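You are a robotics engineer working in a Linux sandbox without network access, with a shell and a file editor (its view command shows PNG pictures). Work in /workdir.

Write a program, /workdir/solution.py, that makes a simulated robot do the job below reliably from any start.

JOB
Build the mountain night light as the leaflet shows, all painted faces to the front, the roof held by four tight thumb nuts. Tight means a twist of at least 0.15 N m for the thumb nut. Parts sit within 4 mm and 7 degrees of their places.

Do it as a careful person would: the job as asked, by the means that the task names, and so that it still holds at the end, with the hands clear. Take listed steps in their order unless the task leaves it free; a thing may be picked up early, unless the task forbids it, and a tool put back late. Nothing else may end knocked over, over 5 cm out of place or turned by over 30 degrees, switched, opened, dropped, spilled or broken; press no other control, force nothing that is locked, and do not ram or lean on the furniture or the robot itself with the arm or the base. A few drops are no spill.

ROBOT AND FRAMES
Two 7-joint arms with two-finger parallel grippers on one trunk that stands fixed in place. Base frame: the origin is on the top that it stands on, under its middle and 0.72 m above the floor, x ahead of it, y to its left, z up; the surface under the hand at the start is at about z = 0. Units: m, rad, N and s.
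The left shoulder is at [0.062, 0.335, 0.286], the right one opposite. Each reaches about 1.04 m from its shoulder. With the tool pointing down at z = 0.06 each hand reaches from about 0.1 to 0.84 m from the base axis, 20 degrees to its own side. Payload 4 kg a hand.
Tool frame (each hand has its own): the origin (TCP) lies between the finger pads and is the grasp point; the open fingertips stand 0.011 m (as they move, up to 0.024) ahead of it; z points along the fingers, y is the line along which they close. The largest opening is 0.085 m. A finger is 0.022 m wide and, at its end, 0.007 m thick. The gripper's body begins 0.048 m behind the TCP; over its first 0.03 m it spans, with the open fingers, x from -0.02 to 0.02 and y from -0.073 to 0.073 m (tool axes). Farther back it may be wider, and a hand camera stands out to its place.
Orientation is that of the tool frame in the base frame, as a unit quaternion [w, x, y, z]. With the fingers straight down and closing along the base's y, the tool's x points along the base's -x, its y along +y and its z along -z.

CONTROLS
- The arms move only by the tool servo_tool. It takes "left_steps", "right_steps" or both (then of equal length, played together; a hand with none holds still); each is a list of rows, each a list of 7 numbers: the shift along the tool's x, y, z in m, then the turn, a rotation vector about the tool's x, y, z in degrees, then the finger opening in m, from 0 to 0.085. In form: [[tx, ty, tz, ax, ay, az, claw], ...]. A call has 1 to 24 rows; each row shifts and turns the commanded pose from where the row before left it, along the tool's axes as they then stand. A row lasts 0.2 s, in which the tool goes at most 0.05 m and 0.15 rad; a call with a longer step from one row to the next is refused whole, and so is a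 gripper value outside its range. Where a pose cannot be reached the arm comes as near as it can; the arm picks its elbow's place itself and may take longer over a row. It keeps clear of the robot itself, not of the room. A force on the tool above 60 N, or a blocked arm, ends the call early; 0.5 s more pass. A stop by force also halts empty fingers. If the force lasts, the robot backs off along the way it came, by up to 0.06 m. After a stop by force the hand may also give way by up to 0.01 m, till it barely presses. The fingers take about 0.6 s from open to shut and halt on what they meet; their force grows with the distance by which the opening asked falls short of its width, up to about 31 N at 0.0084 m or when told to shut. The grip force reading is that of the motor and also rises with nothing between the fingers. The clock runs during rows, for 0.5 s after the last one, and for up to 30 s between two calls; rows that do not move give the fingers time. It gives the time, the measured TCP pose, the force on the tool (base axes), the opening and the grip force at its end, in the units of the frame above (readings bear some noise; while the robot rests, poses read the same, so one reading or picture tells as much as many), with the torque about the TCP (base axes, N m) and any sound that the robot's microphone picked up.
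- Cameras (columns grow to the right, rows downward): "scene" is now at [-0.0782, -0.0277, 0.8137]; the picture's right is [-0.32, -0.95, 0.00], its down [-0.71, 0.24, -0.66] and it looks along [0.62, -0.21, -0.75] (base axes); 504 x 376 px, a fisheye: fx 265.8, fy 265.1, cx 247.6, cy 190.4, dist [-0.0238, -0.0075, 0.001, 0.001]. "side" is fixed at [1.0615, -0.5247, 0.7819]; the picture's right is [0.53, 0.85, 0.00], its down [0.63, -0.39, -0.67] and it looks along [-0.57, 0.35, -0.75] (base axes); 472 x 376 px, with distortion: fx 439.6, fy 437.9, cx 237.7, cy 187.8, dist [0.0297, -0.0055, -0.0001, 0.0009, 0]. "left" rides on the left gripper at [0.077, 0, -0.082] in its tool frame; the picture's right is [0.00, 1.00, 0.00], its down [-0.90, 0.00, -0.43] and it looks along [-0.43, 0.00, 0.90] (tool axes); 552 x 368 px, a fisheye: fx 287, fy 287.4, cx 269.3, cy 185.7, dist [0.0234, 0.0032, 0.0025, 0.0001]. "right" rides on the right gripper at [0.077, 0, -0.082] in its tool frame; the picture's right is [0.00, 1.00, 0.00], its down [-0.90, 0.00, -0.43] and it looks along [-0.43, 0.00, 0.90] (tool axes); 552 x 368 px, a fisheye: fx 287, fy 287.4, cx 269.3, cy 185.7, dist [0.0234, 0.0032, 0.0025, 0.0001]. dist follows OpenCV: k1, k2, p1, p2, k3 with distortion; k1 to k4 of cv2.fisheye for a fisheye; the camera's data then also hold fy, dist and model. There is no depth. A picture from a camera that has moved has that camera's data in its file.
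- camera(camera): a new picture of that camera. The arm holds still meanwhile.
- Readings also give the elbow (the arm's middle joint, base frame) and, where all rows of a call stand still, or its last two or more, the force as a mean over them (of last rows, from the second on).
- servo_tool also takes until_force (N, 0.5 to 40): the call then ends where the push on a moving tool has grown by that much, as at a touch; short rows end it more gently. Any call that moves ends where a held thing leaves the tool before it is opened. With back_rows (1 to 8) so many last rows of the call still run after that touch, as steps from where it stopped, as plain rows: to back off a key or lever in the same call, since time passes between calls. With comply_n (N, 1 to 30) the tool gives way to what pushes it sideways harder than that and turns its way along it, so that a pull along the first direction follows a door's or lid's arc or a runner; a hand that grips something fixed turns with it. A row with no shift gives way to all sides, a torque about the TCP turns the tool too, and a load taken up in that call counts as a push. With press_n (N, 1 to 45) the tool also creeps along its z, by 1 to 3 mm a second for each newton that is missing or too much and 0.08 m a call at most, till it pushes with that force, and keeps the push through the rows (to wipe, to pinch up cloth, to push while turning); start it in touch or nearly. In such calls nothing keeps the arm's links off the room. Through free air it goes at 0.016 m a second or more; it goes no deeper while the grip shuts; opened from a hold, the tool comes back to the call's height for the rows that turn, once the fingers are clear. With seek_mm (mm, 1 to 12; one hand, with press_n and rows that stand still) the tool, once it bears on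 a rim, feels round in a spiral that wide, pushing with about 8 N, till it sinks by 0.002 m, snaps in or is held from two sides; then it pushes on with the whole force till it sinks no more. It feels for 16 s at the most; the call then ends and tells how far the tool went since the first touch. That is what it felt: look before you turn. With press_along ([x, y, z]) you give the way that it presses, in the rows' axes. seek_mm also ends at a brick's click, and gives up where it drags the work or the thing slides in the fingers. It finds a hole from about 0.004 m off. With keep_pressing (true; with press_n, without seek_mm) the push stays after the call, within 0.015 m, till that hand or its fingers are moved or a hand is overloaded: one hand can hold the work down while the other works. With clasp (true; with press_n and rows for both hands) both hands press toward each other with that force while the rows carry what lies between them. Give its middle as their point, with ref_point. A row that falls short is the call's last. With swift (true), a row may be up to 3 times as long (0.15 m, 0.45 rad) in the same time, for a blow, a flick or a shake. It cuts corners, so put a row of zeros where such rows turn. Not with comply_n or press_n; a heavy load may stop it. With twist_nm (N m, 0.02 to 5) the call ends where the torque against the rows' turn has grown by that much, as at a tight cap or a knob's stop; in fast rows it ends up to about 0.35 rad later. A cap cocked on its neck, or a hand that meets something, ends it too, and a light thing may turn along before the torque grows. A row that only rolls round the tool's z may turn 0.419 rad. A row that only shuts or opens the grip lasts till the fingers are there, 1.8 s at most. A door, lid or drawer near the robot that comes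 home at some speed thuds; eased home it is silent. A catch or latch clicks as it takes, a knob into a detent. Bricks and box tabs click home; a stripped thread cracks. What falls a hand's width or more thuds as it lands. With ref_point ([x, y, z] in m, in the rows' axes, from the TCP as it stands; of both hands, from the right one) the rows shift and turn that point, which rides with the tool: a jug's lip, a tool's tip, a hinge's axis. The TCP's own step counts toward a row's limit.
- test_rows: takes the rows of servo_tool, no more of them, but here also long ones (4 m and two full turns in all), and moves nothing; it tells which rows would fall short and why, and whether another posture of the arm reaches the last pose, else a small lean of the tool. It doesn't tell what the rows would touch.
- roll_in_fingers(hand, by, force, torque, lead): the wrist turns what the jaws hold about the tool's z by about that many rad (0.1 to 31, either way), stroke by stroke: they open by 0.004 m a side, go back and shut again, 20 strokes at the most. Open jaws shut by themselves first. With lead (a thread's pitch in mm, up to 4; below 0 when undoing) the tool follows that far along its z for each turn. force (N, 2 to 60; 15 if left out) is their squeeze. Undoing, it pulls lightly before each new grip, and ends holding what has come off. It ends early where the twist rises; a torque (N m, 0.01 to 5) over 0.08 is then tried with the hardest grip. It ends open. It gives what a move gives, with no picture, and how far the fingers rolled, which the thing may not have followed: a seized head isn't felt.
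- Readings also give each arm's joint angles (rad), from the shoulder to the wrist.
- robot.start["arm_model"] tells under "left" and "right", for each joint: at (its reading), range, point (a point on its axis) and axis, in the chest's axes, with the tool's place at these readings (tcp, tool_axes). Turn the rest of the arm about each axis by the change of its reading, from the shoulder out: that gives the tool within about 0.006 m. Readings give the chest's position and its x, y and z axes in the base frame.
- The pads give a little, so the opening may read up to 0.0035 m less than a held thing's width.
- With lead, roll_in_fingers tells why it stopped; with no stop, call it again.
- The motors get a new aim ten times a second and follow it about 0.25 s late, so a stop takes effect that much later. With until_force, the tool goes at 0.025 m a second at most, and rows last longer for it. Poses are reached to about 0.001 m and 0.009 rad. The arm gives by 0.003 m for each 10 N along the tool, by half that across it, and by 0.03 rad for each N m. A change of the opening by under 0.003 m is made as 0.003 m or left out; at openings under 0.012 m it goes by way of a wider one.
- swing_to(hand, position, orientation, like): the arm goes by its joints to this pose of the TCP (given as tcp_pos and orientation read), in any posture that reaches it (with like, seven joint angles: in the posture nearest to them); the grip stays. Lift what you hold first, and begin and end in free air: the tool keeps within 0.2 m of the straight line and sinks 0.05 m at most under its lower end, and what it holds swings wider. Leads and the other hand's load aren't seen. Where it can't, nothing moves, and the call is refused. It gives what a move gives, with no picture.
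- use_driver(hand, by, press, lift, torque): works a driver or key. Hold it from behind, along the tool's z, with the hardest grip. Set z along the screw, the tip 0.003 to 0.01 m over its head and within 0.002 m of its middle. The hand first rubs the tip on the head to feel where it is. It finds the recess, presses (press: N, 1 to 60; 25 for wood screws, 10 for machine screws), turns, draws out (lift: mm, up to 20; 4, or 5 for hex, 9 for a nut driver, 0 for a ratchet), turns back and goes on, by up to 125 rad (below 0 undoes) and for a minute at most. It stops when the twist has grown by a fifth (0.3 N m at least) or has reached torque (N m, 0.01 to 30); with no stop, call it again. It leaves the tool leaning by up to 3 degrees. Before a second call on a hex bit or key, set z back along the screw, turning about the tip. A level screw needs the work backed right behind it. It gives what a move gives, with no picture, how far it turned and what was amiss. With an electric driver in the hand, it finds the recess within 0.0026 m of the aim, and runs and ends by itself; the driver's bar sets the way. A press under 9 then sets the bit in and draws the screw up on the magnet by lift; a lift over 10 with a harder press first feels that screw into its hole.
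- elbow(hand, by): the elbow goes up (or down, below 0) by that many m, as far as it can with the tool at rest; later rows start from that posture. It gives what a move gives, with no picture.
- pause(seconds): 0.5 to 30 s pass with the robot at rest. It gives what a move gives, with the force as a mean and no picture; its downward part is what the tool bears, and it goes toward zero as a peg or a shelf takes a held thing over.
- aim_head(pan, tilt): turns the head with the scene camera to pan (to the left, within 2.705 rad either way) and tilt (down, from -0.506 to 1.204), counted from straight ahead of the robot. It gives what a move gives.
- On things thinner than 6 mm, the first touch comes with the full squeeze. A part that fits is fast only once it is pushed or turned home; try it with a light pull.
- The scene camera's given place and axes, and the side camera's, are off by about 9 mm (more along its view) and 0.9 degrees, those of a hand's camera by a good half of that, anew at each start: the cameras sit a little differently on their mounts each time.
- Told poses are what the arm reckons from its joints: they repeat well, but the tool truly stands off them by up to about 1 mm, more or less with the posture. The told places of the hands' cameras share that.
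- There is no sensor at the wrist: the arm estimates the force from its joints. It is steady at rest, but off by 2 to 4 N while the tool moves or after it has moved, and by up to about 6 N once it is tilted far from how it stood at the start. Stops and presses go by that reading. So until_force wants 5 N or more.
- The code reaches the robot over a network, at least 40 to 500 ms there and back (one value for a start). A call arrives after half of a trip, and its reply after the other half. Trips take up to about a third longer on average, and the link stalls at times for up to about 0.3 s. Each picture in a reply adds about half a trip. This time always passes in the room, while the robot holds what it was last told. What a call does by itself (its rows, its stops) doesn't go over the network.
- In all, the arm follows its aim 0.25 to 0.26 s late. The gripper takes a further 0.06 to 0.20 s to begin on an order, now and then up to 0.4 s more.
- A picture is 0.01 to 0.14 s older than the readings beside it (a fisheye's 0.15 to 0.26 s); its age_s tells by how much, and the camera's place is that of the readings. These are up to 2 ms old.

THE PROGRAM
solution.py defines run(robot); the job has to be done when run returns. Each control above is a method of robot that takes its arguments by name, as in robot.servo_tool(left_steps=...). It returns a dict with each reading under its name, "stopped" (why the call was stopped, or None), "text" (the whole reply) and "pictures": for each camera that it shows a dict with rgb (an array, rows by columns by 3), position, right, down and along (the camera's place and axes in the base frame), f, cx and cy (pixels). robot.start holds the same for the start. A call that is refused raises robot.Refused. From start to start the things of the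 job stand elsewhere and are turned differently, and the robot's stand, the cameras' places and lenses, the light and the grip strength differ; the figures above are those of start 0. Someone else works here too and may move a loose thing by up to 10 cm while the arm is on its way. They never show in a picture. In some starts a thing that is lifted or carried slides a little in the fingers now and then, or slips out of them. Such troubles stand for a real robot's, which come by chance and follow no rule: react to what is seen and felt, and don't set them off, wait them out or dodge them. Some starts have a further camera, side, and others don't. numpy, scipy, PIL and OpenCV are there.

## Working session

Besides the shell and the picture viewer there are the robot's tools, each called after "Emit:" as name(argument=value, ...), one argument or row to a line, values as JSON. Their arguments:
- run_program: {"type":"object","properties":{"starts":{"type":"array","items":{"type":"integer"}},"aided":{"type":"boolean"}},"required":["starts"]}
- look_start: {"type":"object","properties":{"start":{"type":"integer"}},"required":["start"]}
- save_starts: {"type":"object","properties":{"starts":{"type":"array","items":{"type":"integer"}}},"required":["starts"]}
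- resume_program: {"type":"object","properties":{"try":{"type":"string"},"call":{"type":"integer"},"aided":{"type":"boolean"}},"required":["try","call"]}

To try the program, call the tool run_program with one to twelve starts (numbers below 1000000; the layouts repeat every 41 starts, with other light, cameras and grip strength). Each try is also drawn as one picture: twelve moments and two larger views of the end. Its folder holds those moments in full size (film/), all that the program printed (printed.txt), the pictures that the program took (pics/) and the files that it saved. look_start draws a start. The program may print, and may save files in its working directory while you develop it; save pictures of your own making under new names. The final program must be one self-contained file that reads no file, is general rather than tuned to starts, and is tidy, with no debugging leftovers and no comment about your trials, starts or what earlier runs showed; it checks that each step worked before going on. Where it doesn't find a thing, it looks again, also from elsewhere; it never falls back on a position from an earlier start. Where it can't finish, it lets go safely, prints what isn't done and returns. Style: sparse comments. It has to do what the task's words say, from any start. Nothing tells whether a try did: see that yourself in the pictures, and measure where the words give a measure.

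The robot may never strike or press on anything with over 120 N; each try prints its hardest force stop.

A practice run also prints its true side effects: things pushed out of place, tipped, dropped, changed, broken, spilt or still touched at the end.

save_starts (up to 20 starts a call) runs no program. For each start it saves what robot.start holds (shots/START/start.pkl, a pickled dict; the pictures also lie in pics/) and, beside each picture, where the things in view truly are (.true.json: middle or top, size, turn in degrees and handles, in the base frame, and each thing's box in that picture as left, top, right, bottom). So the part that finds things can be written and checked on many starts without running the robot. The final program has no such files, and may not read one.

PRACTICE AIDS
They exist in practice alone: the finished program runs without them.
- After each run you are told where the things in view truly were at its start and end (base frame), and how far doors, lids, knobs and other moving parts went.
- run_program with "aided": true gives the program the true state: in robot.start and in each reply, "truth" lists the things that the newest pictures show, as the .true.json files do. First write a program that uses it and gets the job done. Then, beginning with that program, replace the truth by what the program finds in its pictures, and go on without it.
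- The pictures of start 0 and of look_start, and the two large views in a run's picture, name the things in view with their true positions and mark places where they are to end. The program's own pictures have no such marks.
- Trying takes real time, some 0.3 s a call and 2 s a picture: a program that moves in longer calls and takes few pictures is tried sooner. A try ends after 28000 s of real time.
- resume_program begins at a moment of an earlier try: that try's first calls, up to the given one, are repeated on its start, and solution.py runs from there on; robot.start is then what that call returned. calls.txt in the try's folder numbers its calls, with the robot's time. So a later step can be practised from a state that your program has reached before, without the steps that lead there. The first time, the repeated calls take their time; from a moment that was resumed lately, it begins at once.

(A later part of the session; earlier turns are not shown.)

View /workdir/runs/007_start19/film.png

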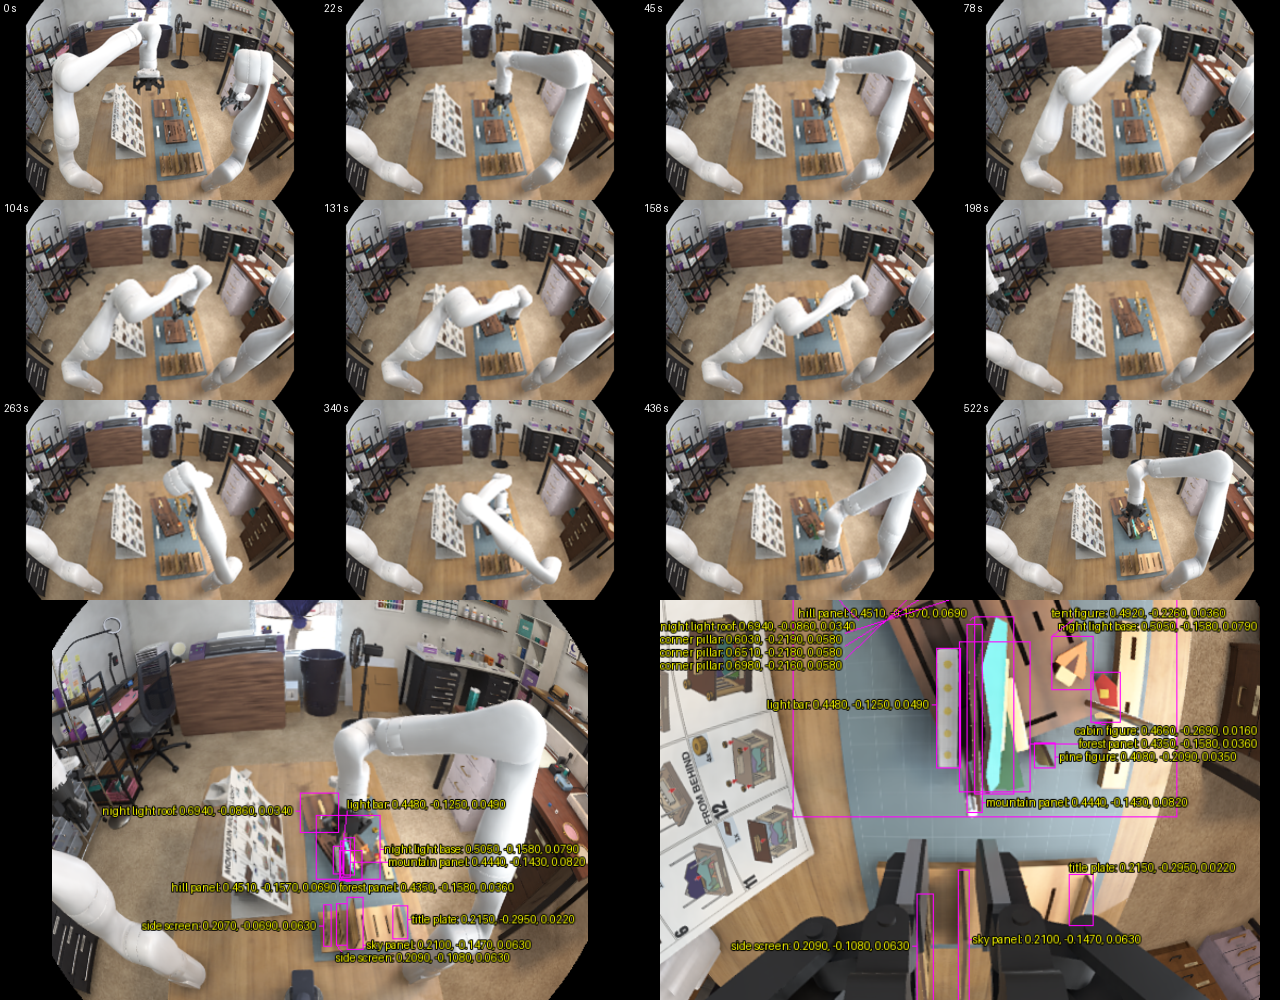

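```bash
cd /workdir && grep -v truth runs/007_start19/trace.txt | sed -n '33,70p' | sed "s/\"left joints allow a turn about the tool's z of//; s/\"right joints allow a turn about the tool's z of//" | cut -c1-330; ls runs/007_start19/film
```

```text
33 72.3 servo_tool {'right_steps': 17} [0.2994, -0.5593, 0.4003] [1.0, 2.3, -0.4] [-0.31, 0.11, -0.07] 0.0852 0.1 [-1.655, -0.075, -0.616, 1.648, -0.271, 1.435, 1.084] None [: [4.887, -1.92]"]
34 78.2 servo_tool {'left_steps': 24} [0.4327, -0.1495, 0.3586] [0.2, -1.1, -1.3] [0.05, 0.15, -0.07] 0.0852 0.1 [0.904, 0.822, -0.023, 0.442, 0.019, 1.88, -0.932] None [: [4.014, -2.269]"]
35 80.6 servo_tool {'left_steps': 7} [0.445, -0.1645, 0.2414] [1.8, -0.1, -1.5] [0.07, 0.45, 0.08] 0.0852 0.1 [0.845, 0.848, -0.182, 0.78, 0.136, 1.524, -0.059] None [: [3.316, -3.316]"]
36 82.0 pause {'seconds': 0.5} [0.4451, -0.1645, 0.2418] [2.4, 0.1, -1.9] [-0.04, 0.63, 0.18] 0.0852 0.0 [0.843, 0.846, -0.182, 0.78, 0.136, 1.522, -0.061] None []
37 82.0 camera {'camera': 'left'} None None None None None None None 
38 86.3 servo_tool {'left_steps': 12} [0.4636, -0.1582, 0.201] [-0.8, 1.0, -1.4] [-0.19, 0.09, 0.07] 0.0852 0.1 [0.607, 0.953, -0.562, 0.801, 0.276, 1.471, 1.492] None [: [1.745, -4.887]"]
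39 87.3 servo_tool {'left_steps': 1} [0.4633, -0.1574, 0.1916] [-0.2, -0.3, -0.5] [0.08, 0.25, 0.03] 0.0852 0.1 [0.604, 0.956, -0.56, 0.827, 0.278, 1.442, 1.487] None [: [1.745, -4.887]"]
40 88.7 pause {'seconds': 0.5} [0.463, -0.1576, 0.1916] [-0.2, -0.3, -0.6] [0.08, 0.24, 0.03] 0.0852 0.1 [0.604, 0.956, -0.56, 0.827, 0.278, 1.443, 1.487] None []
41 88.7 camera {'camera': 'left'} None None None None None None None 
42 92.2 servo_tool {'left_steps': 8} [0.4206, -0.1853, 0.2209] [-0.2, -3.7, -1.7] [0.63, 0.21, 0.03] 0.0852 0.0 [0.977, 1.058, -0.25, 0.435, 0.349, 1.829, 0.637] None [: [2.443, -3.84]"]
43 93.6 pause {'seconds': 0.5} [0.4208, -0.1852, 0.2209] [-0.2, -3.9, -1.5] [0.72, 0.23, 0.05] 0.0852 0.1 [0.976, 1.058, -0.251, 0.435, 0.349, 1.829, 0.639] None []
44 93.6 camera {'camera': 'left'} None None None None None None None 
45 98.1 servo_tool {'left_steps': 12} [0.3604, -0.1586, 0.2012] [0.5, 0.0, -0.5] [0.1, 0.19, -0.04] 0.0852 0.0 [1.264, 0.593, 0.143, 1.45, 0.271, 0.941, -1.178] None [: [4.712, -2.618]"]
46 99.2 servo_tool {'left_steps': 1} [0.3604, -0.1579, 0.1817] [-1.5, -0.4, -2.0] [0.0, -0.1, -0.22] 0.0852 0.0 [1.265, 0.614, 0.145, 1.48, 0.276, 0.894, -1.194] None [: [4.712, -2.618]"]
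47 100.6 pause {'seconds': 0.5} [0.3603, -0.1579, 0.1816] [-1.4, -0.4, -1.6] [-0.02, -0.04, -0.23] 0.0852 0.1 [1.265, 0.614, 0.145, 1.48, 0.276, 0.894, -1.192] None []
48 100.6 camera {'camera': 'left'} None None None None None None None 
49 104.0 servo_tool {'left_steps': 7} [0.4341, -0.1792, 0.201] [-2.1, -1.1, -2.0] [0.21, -0.11, -0.11] 0.0852 0.1 [1.112, 0.887, 0.25, 0.841, -0.014, 1.44, -1.614] None [: [5.061, -1.571]"]
50 105.2 servo_tool {'left_steps': 1} [0.4346, -0.1799, 0.1906] [0.4, -2.0, -1.5] [0.39, 0.3, 0.12] 0.0852 0.0 [1.114, 0.894, 0.248, 0.86, -0.016, 1.414, -1.616] None [: [5.061, -1.571]"]
51 106.6 pause {'seconds': 0.5} [0.4346, -0.1797, 0.1909] [0.3, -2.0, -1.5] [0.39, 0.29, 0.12] 0.0852 0.0 [1.114, 0.894, 0.248, 0.862, -0.016, 1.414, -1.616] None []
52 106.6 camera {'camera': 'left'} None None None None None None None 
53 110.7 servo_tool {'left_steps': 8} [0.1791, -0.2533, 0.2098] [0.4, -0.7, -2.8] [0.2, 0.34, 0.02] 0.0852 0.0 [1.381, 0.761, 0.03, 1.037, -0.021, 1.347, -1.384] None [: [1.92, -1.92]"]
54 112.0 pause {'seconds': 0.5} [0.1797, -0.253, 0.2097] [0.1, -0.3, -3.2] [0.14, 0.32, 0.01] 0.0852 0.0 [1.379, 0.761, 0.028, 1.038, -0.021, 1.347, -1.384] None []
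55 112.0 camera {'camera': 'left'} None None None None None None None 
56 114.5 servo_tool {'left_steps': 4} [0.2245, -0.2956, 0.0751] [-0.7, -1.7, -1.8] [0.14, 0.12, -0.02] 0.0136 0.1 [1.491, 0.995, 0.152, 1.04, 0.129, 1.086, -1.497] None [: [2.094, -1.92]"]
57 115.6 servo_tool {'left_steps': 1} [0.2245, -0.2956, 0.0752] [-0.5, -1.8, -1.4] [0.16, 0.12, -0.03] 0.0136 0.1 [1.491, 0.993, 0.152, 1.042, 0.129, 1.084, -1.497] None [: [2.094, -1.92]"]
58 117.1 servo_tool {'left_steps': 6, 'until_force': 8} [0.2245, -0.2956, 0.0657] [0.5, -1.9, -1.5] [0.16, 0.21, 0.13] 0.0136 0.1 [1.491, 1.005, 0.152, 1.049, 0.129, 1.065, -1.501] None ['left hand out of reach, approached as far as the arm can: row 3 (row 3: the arm would meet the other arm; short by 0.003 m and 0.0 rad)', : [0
59 118.8 servo_tool {'left_steps': 3} [0.2245, -0.2956, 0.0657] [0.5, -1.9, -1.5] [0.16, 0.22, 0.13] 0.0 35.3 [1.491, 1.005, 0.152, 1.049, 0.129, 1.065, -1.501] None [: [0.0, -1.92]"]
60 120.3 servo_tool {'left_steps': 3} [0.2247, -0.2954, 0.0879] [2.0, -0.6, -3.8] [0.13, 0.34, -0.06] 0.0 35.6 [1.491, 0.977, 0.152, 1.031, 0.129, 1.107, -1.492] None [: [1.92, -1.92]"]
61 121.7 servo_tool {'left_steps': 11} [0.2242, -0.2953, 0.1479] [-1.7, -0.5, -1.5] [0.08, -0.12, -0.02] 0.0 35.2 [1.487, 0.915, 0.15, 0.962, 0.127, 1.236, -1.466] None ['left hand out of reach, approached as far as the arm can: row 2 (row 2: the arm would meet the other arm; short by 0.007 m and 0.0 rad)', : [1.745, -0.524]"]
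62 123.0 pause {'seconds': 0.5} [0.224, -0.2952, 0.1481] [-1.8, -0.5, -1.4] [0.08, -0.12, -0.01] 0.0 35.4 [1.489, 0.916, 0.152, 0.962, 0.127, 1.239, -1.466] None []
63 123.0 camera {'camera': 'left'} None None None None None None None 
64 127.2 servo_tool {'left_steps': 13} [0.4515, -0.2379, 0.1133] [-16.2, -7.8, 9.5] [0.75, -0.42, 0.2] 0.0 35.5 [1.114, 0.993, 0.131, 0.909, 0.12, 1.122, -1.115] None [: [4.538, -2.269]"]
65 128.7 pause {'seconds': 0.5} [0.4514, -0.2379, 0.113] [-16.9, -7.9, 9.8] [0.74, -0.44, 0.2] 0.0 35.1 [1.115, 0.993, 0.133, 0.913, 0.122, 1.119, -1.117] None []
66 128.7 camera {'camera': 'left'} None None None None None None None 
67 131.2 servo_tool {'left_steps': 5} [0.4514, -0.2381, 0.1129] [-30.3, -13.4, 25.0] [1.01, -0.7, 0.39] 0.0 35.5 [1.117, 0.993, 0.136, 0.916, 0.122, 1.115, -1.124] None [: [4.538, -2.269]"]
68 133.0 servo_tool {'left_steps': 5} [0.4511, -0.2384, 0.1124] [-2.7, -0.2, 0.4] [0.15, 0.0, 0.02] 0.006 2.9 [1.133, 0.997, 0.15, 0.915, 0.131, 1.115, -1.143] stopped in row 5 (left hand): the force on the tool passed its limit at 66 N (the readings are from after the stop); the commanded pose is now the measured one [: [4.538,
69 135.8 servo_tool {'left_steps': 24, 'until_force': 5} [0.4519, -0.2378, 0.1098] [-1.0, -0.6, -1.0] [0.07, 0.16, -0.03] 0.0 0.0 [1.117, 0.995, 0.138, 0.922, 0.12, 1.105, -1.129] stopped in row 9 (left hand): the force on the tool changed by as much as was asked; the commanded pose now lies on the row's line, as far along as th
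70 141.6 servo_tool {'left_steps': 5, 'press_n': 8, 'seek_mm': 3, 'press_along': [-0.2537411125156764, -0.006075716619783052, 0.967253086573965]} [0.4507, -0.2386, 0.059] [-1.0, -1.0, 2.8] [-0.06, 0.19, -0.13] 0.0 0.1 [1.131, 1.065, 0.148, 0.941, 0.127, 1.037, -1.157] stopped in row 5 (left hand): it sank and bears again, or is 
00_0s.png
01_22s.png
02_45s.png
03_78s.png
04_104s.png
05_131s.png
06_158s.png
07_198s.png
08_263s.png
09_340s.png
10_436s.png
11_522s.png
```

```bash
cd /workdir && f() { cut -c1-140 $1 | sed 's/stopped in row . (.* hand): //'; }; f runs/007_start27/printed.txt | sed -n '/== hill/,/== pillar 2/p' | grep -v "refit base"; echo; f runs/007_start7/printed.txt | sed -n '/== light bar/,/== sky/p;/== pillar 1/,/== pillar 2/p'; grep -h "entry\|seek" runs/007_start{7,27,2,39}/printed.txt | grep -v False | cut -c1-200; grep -v truth runs/007_start39/trace.txt | sed -n '101,108p' | cut -c1-200
```

```text
[150 250s] == hill
[150 250s]   chose left [ 15.    0.   54.3   0.    0.  180. ] 0.0 rod gap 39.69
[153 253s]   refit panel rack [-0.29  0.08  0.17 -0.01  0.    0.  ] 1.0 145 [0.07 0.07 0.33 0.   0.   0.03]
[157 260s]   gripped [ 0.27 -0.24 -0.51] [ 0.27  0.24  0.51  0.06 -0.01  0.26] 4.1 29.1 [0.7 0.3 2.6]
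[166 272s]   before [-0.35 -0.22 13.75]
[167 274s]   entry False [0.22 0.05 7.55] [ 0.21 -0.41  0.18] [-0.6 -1.2  1.9]
[168 277s]   home True [ 0.28 -0.3   0.15] [ 0.1  -0.2   0.09] [ 0.1 -1.6  1.6]
[173 283s] == mountain
[173 283s]   chose left [-24.    0.   82.3   0.    0.  180. ] 0.0 rod gap 47.51
[176 287s]   refit panel rack [ 0.1  -0.37  0.36  0.04  0.    0.  ] 1.0 175 [0.06 0.08 0.31 0.   0.   0.03]
[180 293s]   gripped [-0.3  -0.07 -0.27] [-0.3   0.07  0.27 -0.26 -0.1   0.05] 4.1 29.3 [ 0.7 -0.4  0.6]
[189 304s]   before [ 0.68  0.04 14.15]
[190 306s]   entry True [ 0.96  0.03 12.55] [-0.18 -0.    0.04] [1.1 1.2 3.8]
[191 324s]   seek None [ 0.56  1.6  10.35] [-1.42  0.24 -0.56]
[192 325s]   home True [-1.06  0.37 10.45] [-0.8   0.03 -0.47] [2.6 0.3 2.2]
[197 331s] == light bar
[197 331s]   search light bar 0.66 [  0.56 112.52   0.52   1.66   0.     0.  ] 0.8 250
[197 331s]   search light bar 0.51 [ 17.54 112.96   0.52   1.5    0.     0.  ] 0.59 272
[197 331s]   search light bar 0.48 [-16.43 112.01   0.52   1.85   0.     0.  ] 0.6 250
[197 331s]   chose left [  4.62   0.    15.06   0.    -8.   180.  ] 0.0 rod gap 12.38
[200 335s]   refit light bar [-1.   -0.51 -0.46 -0.3   0.    0.  ] 1.0 144 [0.07 0.04 0.4  0.   0.   0.09]
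[204 342s]   gripped [-0.25 -0.7   0.2 ] [-0.22  0.7  -0.23  0.49 -0.04 -0.14] 15.7 32.8 [1.3 0.1 2.1]
[215 355s]   entry True [ 0.8  -0.1   8.86] [-0.26  0.05 -0.11] [1.6 0.7 2.2]
[227 368s] == sky
[227 368s]   chose left [  0.    0.   98.3   0.    0.  180. ] 0.0 rod gap 62.3
[230 371s]   refit panel rack [-0.38  0.12  0.11 -0.02  0.    0.  ] 1.0 196 [0.06 0.1  0.31 0.   0.   0.03]
[234 378s]   gripped [-0.16 -0.42  0.02] [-0.16  0.42 -0.02 -0.12  0.    0.  ] 4.1 29.4 [-0.9  0.   1.4]
[243 389s]   before [ 0.43  0.14 13.7 ]
[244 391s]   entry False [-0.2   0.22  7.2 ] [ 0.09 -0.04 -0.11] [2.  2.7 1.2]
[245 394s]   home True [-0.34  0.22  0.3 ] [ 0.09 -0.09 -0.21] [-0.5  0.8  1.4]
[250 400s] == left screen
[250 400s]   chose left [  0.    0.  100.3   0.    0.  180. ] 0.0 rod gap 64.3
[253 403s]   refit panel rack [-0.19  0.22  0.1  -0.02  0.    0.  ] 1.0 206 [0.06 0.13 0.32 0.   0.   0.03]
[257 410s]   gripped [-0.32  0.5  -0.38] [-0.32 -0.5   0.38  0.12  0.    0.  ] 4.1 29.4 [ 0.3 -1.3  0.7]
[266 422s]   before [ 0.35 -0.65 14.19]
[267 424s]   entry False [-0.13  0.42  7.69] [-0.08  0.04 -0.11] [ 0.6 -1.6  1.1]
[268 427s]   home True [0.16 0.41 0.89] [-0.08 -0.11 -0.04] [ 2.2 -0.1  3.8]
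[273 433s] == right screen
[273 433s]   chose left [  0.    0.  100.3   0.    0.  180. ] 0.0 rod gap 64.3
[276 437s]   refit panel rack [-0.28 -0.51  0.19 -0.03  0.    0.  ] 1.0 210 [0.06 0.14 0.33 0.   0.   0.03]
[280 444s]   gripped [-0.37 -0.12  0.64] [-0.37  0.12 -0.64  0.2  -0.06  0.15] 4.1 29.7 [-0.5  0.   1.5]
[289 456s]   before [-0.08 -0.59 14.94]
[290 458s]   entry False [ 0.27 -0.38  6.94] [-0.2   0.14 -0.21] [0.6 0.  1.9]
[291 461s]   home True [-0.14  0.05  0.94] [-0.2   0.14 -0.21] [ 0.8 -0.3  2.6]
[296 467s] == pillar 1
[296 467s]   search pillar 0.59 [104.33 -91.33  74.34   0.     0.     0.  ] 0.51 55
[296 467s]   search pillar 0.59 [280.3  -86.78  74.34   0.     0.     0.  ] 0.75 40
[296 467s]   search pillar 0.58 [202.21 -54.15  74.34   0.     0.     0.  ] 0.97 40
[296 467s]   search pillar 0.56 [154.42 -55.19  74.34   0.     0.     0.  ] 0.97 40
[296 467s]   search pillar 0.56 [249.98 -53.13  74.34   0.     0.     0.  ] 0.93 40
[296 467s]   search pillar 0.53 [155.09 -89.48  74.34   0.     0.     0.  ] 0.65 40
[296 467s]   chose left [  0.    0.    6.3   0.    0.  180. ] 0.0 rod gap 97.37
[299 473s]   refit pillar [ 0.02 -0.82 -0.14  0.    0.    0.  ] 1.0 40 [0.06 0.06 0.49 0.   0.   0.  ]
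[303 480s]   gripped [-0.6   0.44 -0.56] [-0.6  -0.44  0.56  0.02 -0.13 -0.32] 15.9 32.6 [ 1.4 -0.1  1.4]
[309 488s]   before [ -0.3    0.38 118.29]
[310 490s]   entry False [ -0.23   0.45 110.99] [0.25 0.33 0.17] [1.6 0.2 1.4]
[311 494s]   down False [-0.02  0.09 22.39] [1.1 0.4 1.7]
[315 498s] == pillar 2

[197 340s] == light bar
[197 340s]   search light bar 0.77 [  0.2  114.91   0.43   0.05   0.     0.  ] 0.99 288
[197 340s]   search light bar 0.59 [-16.87 114.89   0.43   0.05   0.     0.  ] 0.72 302
[197 340s]   search light bar 0.57 [ 17.15 114.91   0.43  -0.01   0.     0.  ] 0.75 288
[197 340s]   chose left [  4.62   0.    15.06   0.    -8.   180.  ] 0.0 rod gap 12.38
[200 344s]   refit light bar [-0.38  0.12 -0.42 -0.13  0.    0.  ] 1.0 144 [0.07 0.04 0.39 0.   0.   0.08]
[204 351s]   gripped [ 0.39  0.14 -0.64] [ 0.3  -0.14  0.69 -0.17 -0.    0.02] 14.8 27.9 [-0.5  0.4  0.7]
[208 356s]   refit base [-0.01  0.28 -0.83 -0.08  0.    0.  ] 0.97 313 [0.05 0.06 0.28 0.   0.   0.04]
[211 361s]   refit base [-0.39 -0.24  0.71  0.1   0.    0.  ] 0.8 171 [0.03 0.1  0.18 0.   0.   0.04]
[215 368s]   entry False [ 0.81 -0.06  0.56] [-0.25  0.18  0.04] [-0.4 -0.1  3.4]
[223 377s]   refit base [ 0.17  0.08  0.02 -0.02  0.    0.  ] 0.94 176 [0.03 0.05 0.16 0.   0.   0.04]
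[227 382s]   refit base [ 0.18  0.13 -0.45 -0.04  0.    0.  ] 0.97 278 [0.04 0.03 0.14 0.   0.   0.04]
[227 382s] == sky
[296 489s] == pillar 1
[296 489s]   search pillar 0.59 [275.57 -88.22  74.47   0.     0.     0.  ] 0.75 40
[296 489s]   search pillar 0.58 [197.85 -56.03  74.47   0.     0.     0.  ] 0.97 40
[296 489s]   search pillar 0.57 [245.69 -55.95  74.47   0.     0.     0.  ] 0.95 40
[296 489s]   search pillar 0.56 [150.11 -56.1   74.47   0.     0.     0.  ] 1.0 40
[296 489s]   search pillar 0.55 [234.12 -97.76  74.47   0.     0.     0.  ] 0.65 40
[296 489s]   search pillar 0.55 [151.44 -88.1   74.47   0.     0.     0.  ] 0.6 40
[296 489s]   chose left [  0.    0.    6.3   0.    0.  180. ] 0.0 rod gap 97.37
[299 495s]   refit pillar [-0.16 -0.17 -0.13  0.    0.    0.  ] 1.0 40 [0.06 0.06 0.49 0.   0.   0.  ]
[303 502s]   gripped [-0.58 -0.43  0.13] [-0.58  0.43 -0.13  0.22 -0.1   0.05] 16.0 28.3 [-1.4  0.3  1.8]
[307 508s]   refit base [ 0.4   0.27  0.   -0.05  0.    0.  ] 0.92 62 [0.47 0.11 0.44 0.   0.   0.09]
[309 510s]   before [ -0.48   0.18 117.14]
[310 513s]   entry False [ -0.07  -0.   110.84] [ 0.17  0.05 -0.1 ] [-0.7 -0.3  1. ]
[311 517s]   down False [-0.33  0.17 23.34] [-1.1 -0.5  0.4]
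[315 521s] == pillar 2
[190 313s]   entry True [-0.26 -0.25 11.75] [-0.07 -0.25 -0.16] [-0.3 -0.7  0.3]
[191 331s]   seek None [ 0.83 -2.07 -1.05] [ 0.54 -0.31  0.25]
[143 224s]   entry True [ 0.38  0.04 11.19] [ 0.04  0.16 -0.15] [ 1.2 -1.8  1.8]
[144 242s]   seek None [-3.96  2.96 -0.61] [-0.22  0.22 -0.3 ]
[190 306s]   entry True [ 0.96  0.03 12.55] [-0.18 -0.    0.04] [1.1 1.2 3.8]
[191 324s]   seek None [ 0.56  1.6  10.35] [-1.42  0.24 -0.56]
[215 355s]   entry True [ 0.8  -0.1   8.86] [-0.26  0.05 -0.11] [1.6 0.7 2.2]
[49 89s]   entry True [0.34 0.36 7.45] [-0.44 -0.12 -0.1 ] [ 1.  -2.8  1.2]
[50 102s]   seek None [-6.88 -4.06 -0.15] [ 0.78 -0.13  0.44]
101 176.7 camera {'camera': 'right'} None None None None None None None 
102 178.6 servo_tool {'right_steps': 4} [0.528, -0.2349, 0.2019] [0.7, -2.9, -2.8] [0.44, -0.05, 0.02] 0.0121 0.1 [0.298, 0.426, 0.119, 1.679, -0.028, 0.935, -0.251] None ["right joints allow a turn a
103 179.9 servo_tool {'right_steps': 3} [0.5127, -0.3171, 0.2091] [1.5, -0.3, -0.2] [0.24, 0.27, 0.1] 0.0121 0.1 [0.101, 0.433, 0.117, 1.632, -0.066, 1.084, -0.007] None ["right joints allow a turn ab
104 181.2 pause {'seconds': 0.5} [0.5124, -0.3169, 0.2095] [1.8, 0.7, 0.0] [0.07, 0.33, 0.13] 0.0121 0.0 [0.103, 0.433, 0.119, 1.632, -0.063, 1.084, -0.01] None []
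105 181.2 camera {'camera': 'right'} None None None None None None None 
106 183.2 servo_tool {'right_steps': 4} [0.5934, -0.3212, 0.0906] [-0.1, -0.5, 2.1] [0.0, -0.1, 0.01] 0.0149 0.1 [0.082, 0.749, 0.11, 1.489, -0.086, 0.909, 0.005] None ["right joints allow a turn abou
107 184.1 servo_tool {'right_steps': 1} [0.593, -0.3208, 0.0909] [-0.2, 0.1, 1.7] [-0.06, -0.08, 0.02] 0.0149 0.0 [0.082, 0.747, 0.108, 1.492, -0.087, 0.909, 0.005] None ["right joints allow a turn ab
108 185.6 servo_tool {'right_steps': 7, 'until_force': 8} [0.593, -0.3218, 0.0869] [0.2, -1.9, -1.4] [0.41, 0.01, 0.07] 0.0149 0.1 [0.066, 0.749, 0.099, 1.503, -0.096, 0.89, 0.017] stopped in row 4 (r
```

View /workdir/runs/007_start27/film.png

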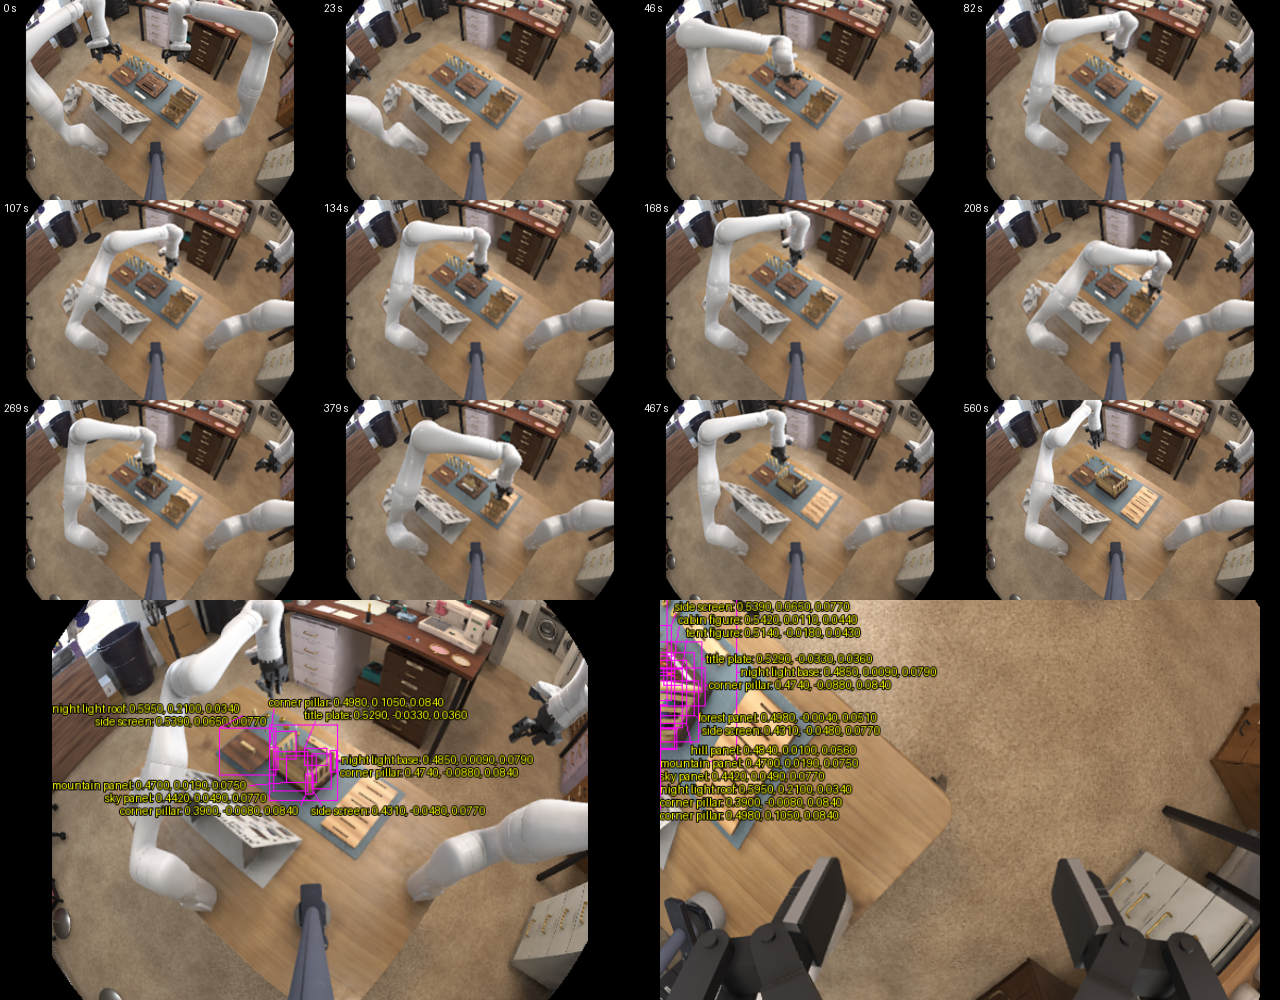

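```bash
cd /workdir && ls -la . src tools runs && cat tools/build.sh && cat tools/vt.py && cat src/dev.py
```

```text
.:
total 96
drwxr-xr-x 10 agent agent  4096 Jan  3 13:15 .
drwxr-xr-x 22 root  root   4096 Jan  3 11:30 ..
drwxr-xr-x  2 agent agent  4096 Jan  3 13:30 __pycache__
-rw-r--r--  1 agent agent   679 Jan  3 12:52 ba0.pkl
-rw-r--r--  1 agent agent   437 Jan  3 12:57 cal5.pkl
drwxr-xr-x  2 agent agent  4096 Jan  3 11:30 pics
drwxr-xr-x 13 agent agent  4096 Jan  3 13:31 runs
drwxr-xr-x 40 agent agent  4096 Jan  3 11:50 shots
-rw-r--r--  1 agent agent 41432 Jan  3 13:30 solution.py
drwxr-xr-x  2 agent agent  4096 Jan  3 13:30 src
drwxr-xr-x  3 agent agent  4096 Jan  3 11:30 start0
drwxr-xr-x  2 agent agent  4096 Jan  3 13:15 tools
drwxr-xr-x  2 agent agent  4096 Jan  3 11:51 view

runs:
total 52
drwxr-xr-x 13 agent agent 4096 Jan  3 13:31 .
drwxr-xr-x 10 agent agent 4096 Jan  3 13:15 ..
drwxr-xr-x  4 agent agent 4096 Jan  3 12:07 003_start0
drwxr-xr-x  4 agent agent 4096 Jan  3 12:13 004_start0
drwxr-xr-x  4 agent agent 4096 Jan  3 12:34 005_start0
drwxr-xr-x  4 agent agent 4096 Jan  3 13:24 006_start0
drwxr-xr-x  4 agent agent 4096 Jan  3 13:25 006_start3
drwxr-xr-x  4 agent agent 4096 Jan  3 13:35 007_start14
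drwxr-xr-x  4 agent agent 4096 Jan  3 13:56 007_start19
drwxr-xr-x  4 agent agent 4096 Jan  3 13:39 007_start2
drwxr-xr-x  4 agent agent 4096 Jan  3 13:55 007_start27
drwxr-xr-x  4 agent agent 4096 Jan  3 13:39 007_start39
drwxr-xr-x  4 agent agent 4096 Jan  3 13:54 007_start7

src:
total 60
drwxr-xr-x  2 agent agent  4096 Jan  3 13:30 .
drwxr-xr-x 10 agent agent  4096 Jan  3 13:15 ..
-rw-r--r--  1 agent agent  6470 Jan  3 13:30 10_core.py
-rw-r--r--  1 agent agent 12258 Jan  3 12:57 20_vision.py
-rw-r--r--  1 agent agent  4880 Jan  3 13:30 30_kit.py
-rw-r--r--  1 agent agent 14248 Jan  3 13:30 40_job.py
-rw-r--r--  1 agent agent  3554 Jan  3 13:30 dev.py
-rw-r--r--  1 agent agent  2348 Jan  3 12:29 explore_lib.py

tools:
total 36
drwxr-xr-x  2 agent agent 4096 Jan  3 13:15 .
drwxr-xr-x 10 agent agent 4096 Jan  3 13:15 ..
-rw-r--r--  1 agent agent 4342 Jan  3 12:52 ba0.py
-rwxr-xr-x  1 agent agent  326 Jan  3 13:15 build.sh
-rw-r--r--  1 agent agent 2597 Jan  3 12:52 cam.py
-rw-r--r--  1 agent agent  719 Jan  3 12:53 lay.py
-rw-r--r--  1 agent agent  254 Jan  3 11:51 up.py
-rw-r--r--  1 agent agent 1406 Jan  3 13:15 vt.py
#!/bin/bash
# usage: build.sh final | build.sh '{"run":"007_start0","from":"hill","until":"sky"}'
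cd /workdir
if [ "$1" = final ]; then cat src/[1-4]*.py src/90_run.py > solution.py
else cat src/[1-4]*.py src/dev.py > solution.py; echo "DEV=${1:-{\}}" >> solution.py; fi
python3 -m py_compile solution.py && wc -l solution.py
import sys,pickle,time,glob; sys.path.insert(0,'tools')
import cam
from cam import sheet,save,grid
import numpy as np
np.set_printoptions(suppress=True,precision=2,linewidth=170)
for f in sorted(glob.glob('src/[1-4]*.py')): exec(compile(open(f).read(),f,'exec'))
def show(p): return np.r_[p.p*1000,Rotation.from_matrix(p.R).as_euler('ZYX',degrees=True)].round(2)
def draw(shot,model=None,pose=None,fit=None,s=2,blockers=(),box=None):
    im=cv2.resize(shot.rgb.astype(np.uint8),None,fx=s,fy=s,interpolation=cv2.INTER_CUBIC)
    def dot(uv,c):
        for u in uv:
            u=(u+.5)*s-.5
            if abs(u).max()<1e4: cv2.circle(im,(int(round(u[0]*16)),int(round(u[1]*16))),10,c,-1,cv2.LINE_AA,4)
    if model is not None:
        for e in model:
            w=pose(e.points); ok=shot.sees(w,blockers); dot(shot.project(w[ok]),(0,255,0)); dot(shot.project(w[~ok]),(0,0,255))
    if fit is not None:
        for m in fit.matches:
            if m.shot is shot: dot(m.uv,(255,0,0))
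    if box: im=im[box[1]*s:box[3]*s,box[0]*s:box[2]*s]
    return im
def flat(shot,pose,xr,yr,res=0.3,step=10):
    X,Y=np.meshgrid(np.arange(xr[0],xr[1],res),np.arange(yr[1],yr[0],-res))
    uv=shot.project(pose(np.dstack([X,Y,0*X])*MM)).astype(np.float32)
    im=cv2.remap(shot.rgb.astype(np.uint8),uv[...,0],uv[...,1],cv2.INTER_CUBIC)
    return grid(im,np.array(xr)*MM,np.array(yr)*MM,res*MM,step*MM) if step else im


# ---- development hooks ----
import pickle, json, time, os, traceback
np.set_printoptions(suppress=True, precision=2, linewidth=170)
def show(p): return np.r_[p.p*1000,Rotation.from_matrix(p.R).as_euler('ZYX',degrees=True)].round(2)
SPY=None
def log(*a): print(f"[{SPY.n} {SPY.t:.0f}s]" if SPY else "", *[round(float(v),2) if isinstance(v,(float,np.floating)) else v for v in a], flush=True)
class Spy:
    def __init__(s,robot,n=0):
        s.r=robot; s.n=n; s.t=robot.start['t']; s.start=robot.start; s.Refused=robot.Refused; s.trace=open('trace.txt','w')
    def __getattr__(s,name):
        f=getattr(s.r,name)
        def call(**k):
            r=f(**k); s.n+=1; s.t=r.get('t',s.t)
            o={a:(len(b) if a.endswith('steps') else b) for a,b in k.items()}
            side='left' if 'left_steps' in k or k.get('hand')=='left' else 'right' if 'right_steps' in k or k.get('hand')=='right' else getattr(s,'side','right')
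            s.side=side
            notes=[l for l in r['text'].split('\n') if not l.startswith(('left_','right_','chest','head pan','t:'))]
            print(s.n,s.t,name,o,*[r.get(side+'_'+q) for q in ('tcp_pos','wrist_force','torque','gripper_width','grasp_force','joint angles')],r.get('stopped'),notes if name!='camera' else '',file=s.trace,flush=True)
            if r.get('truth') and name=='camera': print('    truth',[(t['name'],t['centre'],t['yaw'],t['tilt']) for t in r['truth']],file=s.trace,flush=True)
            return r
        return call
def dump_state(b,name):
    d=dict(b.__dict__); d.pop('robot'); arms={}
    for k,v in list(d.items()):
        if isinstance(v,Arm):
            a=dict(v.__dict__); a.pop('robot'); a['reply']=None; arms[k]=a; d.pop(k)
    for s in d.get('survey',[]): s.channels={}
    def enc(o):
        if type(o).__name__ in ('Pose','Thing','Edges','Box','Shot','Sheet','Part'): return {'__c':type(o).__name__,'id':id(o),'d':enc(o.__dict__)}
        if isinstance(o,dict): return {k:enc(v) for k,v in o.items()}
        if isinstance(o,(list,tuple)): return type(o)(enc(v) for v in o)
        return o
    pickle.dump((enc(d),enc(arms),SPY.n),open(f'state_{name.replace(" ","_")}.pkl','wb'))
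def load_state(b,path):
    seen={}
    def dec(o):
        if isinstance(o,dict) and '__c' in o:
            if o['id'] not in seen:
                x=object.__new__(globals()[o['__c']]); seen[o['id']]=x; x.__dict__.update(dec(o['d']))
            return seen[o['id']]
        if isinstance(o,dict): return {k:dec(v) for k,v in o.items()}
        if isinstance(o,(list,tuple)): return type(o)(dec(v) for v in o)
        return o
    d,arms,n=pickle.load(open(path,'rb')); d=dec(d); arms=dec(arms)
    fresh=new_things()
    b.__dict__.update(d)
    for k,t in b.things.items():
        if k in fresh and k!='base': t.model,t.top=fresh[k].model,fresh[k].top
    for k,a in arms.items():
        arm=Arm(b.robot,a['side']); arm.mount,arm.aim,arm.claw=a['mount'],a['aim'],a['claw']; setattr(b,k,arm)
    return n
def run(robot):
    global SPY
    t0=time.time(); cfg=DEV
    SPY=Spy(robot); b=Builder(SPY); skip=cfg.get('from')
    if skip: SPY.n=load_state(b,f"/workdir/runs/{cfg['run']}/state_{skip.replace(' ','_')}.pkl")
    try:
        for name,step in b.steps():
            if skip and name!=skip: continue
            skip=None
            if name==cfg.get('until'): dump_state(b,name); log('STOP before',name); break
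            dump_state(b,name); log('==',name); step()
    except Exception: traceback.print_exc(); print(traceback.format_exc())
    log('real',time.time()-t0)
```

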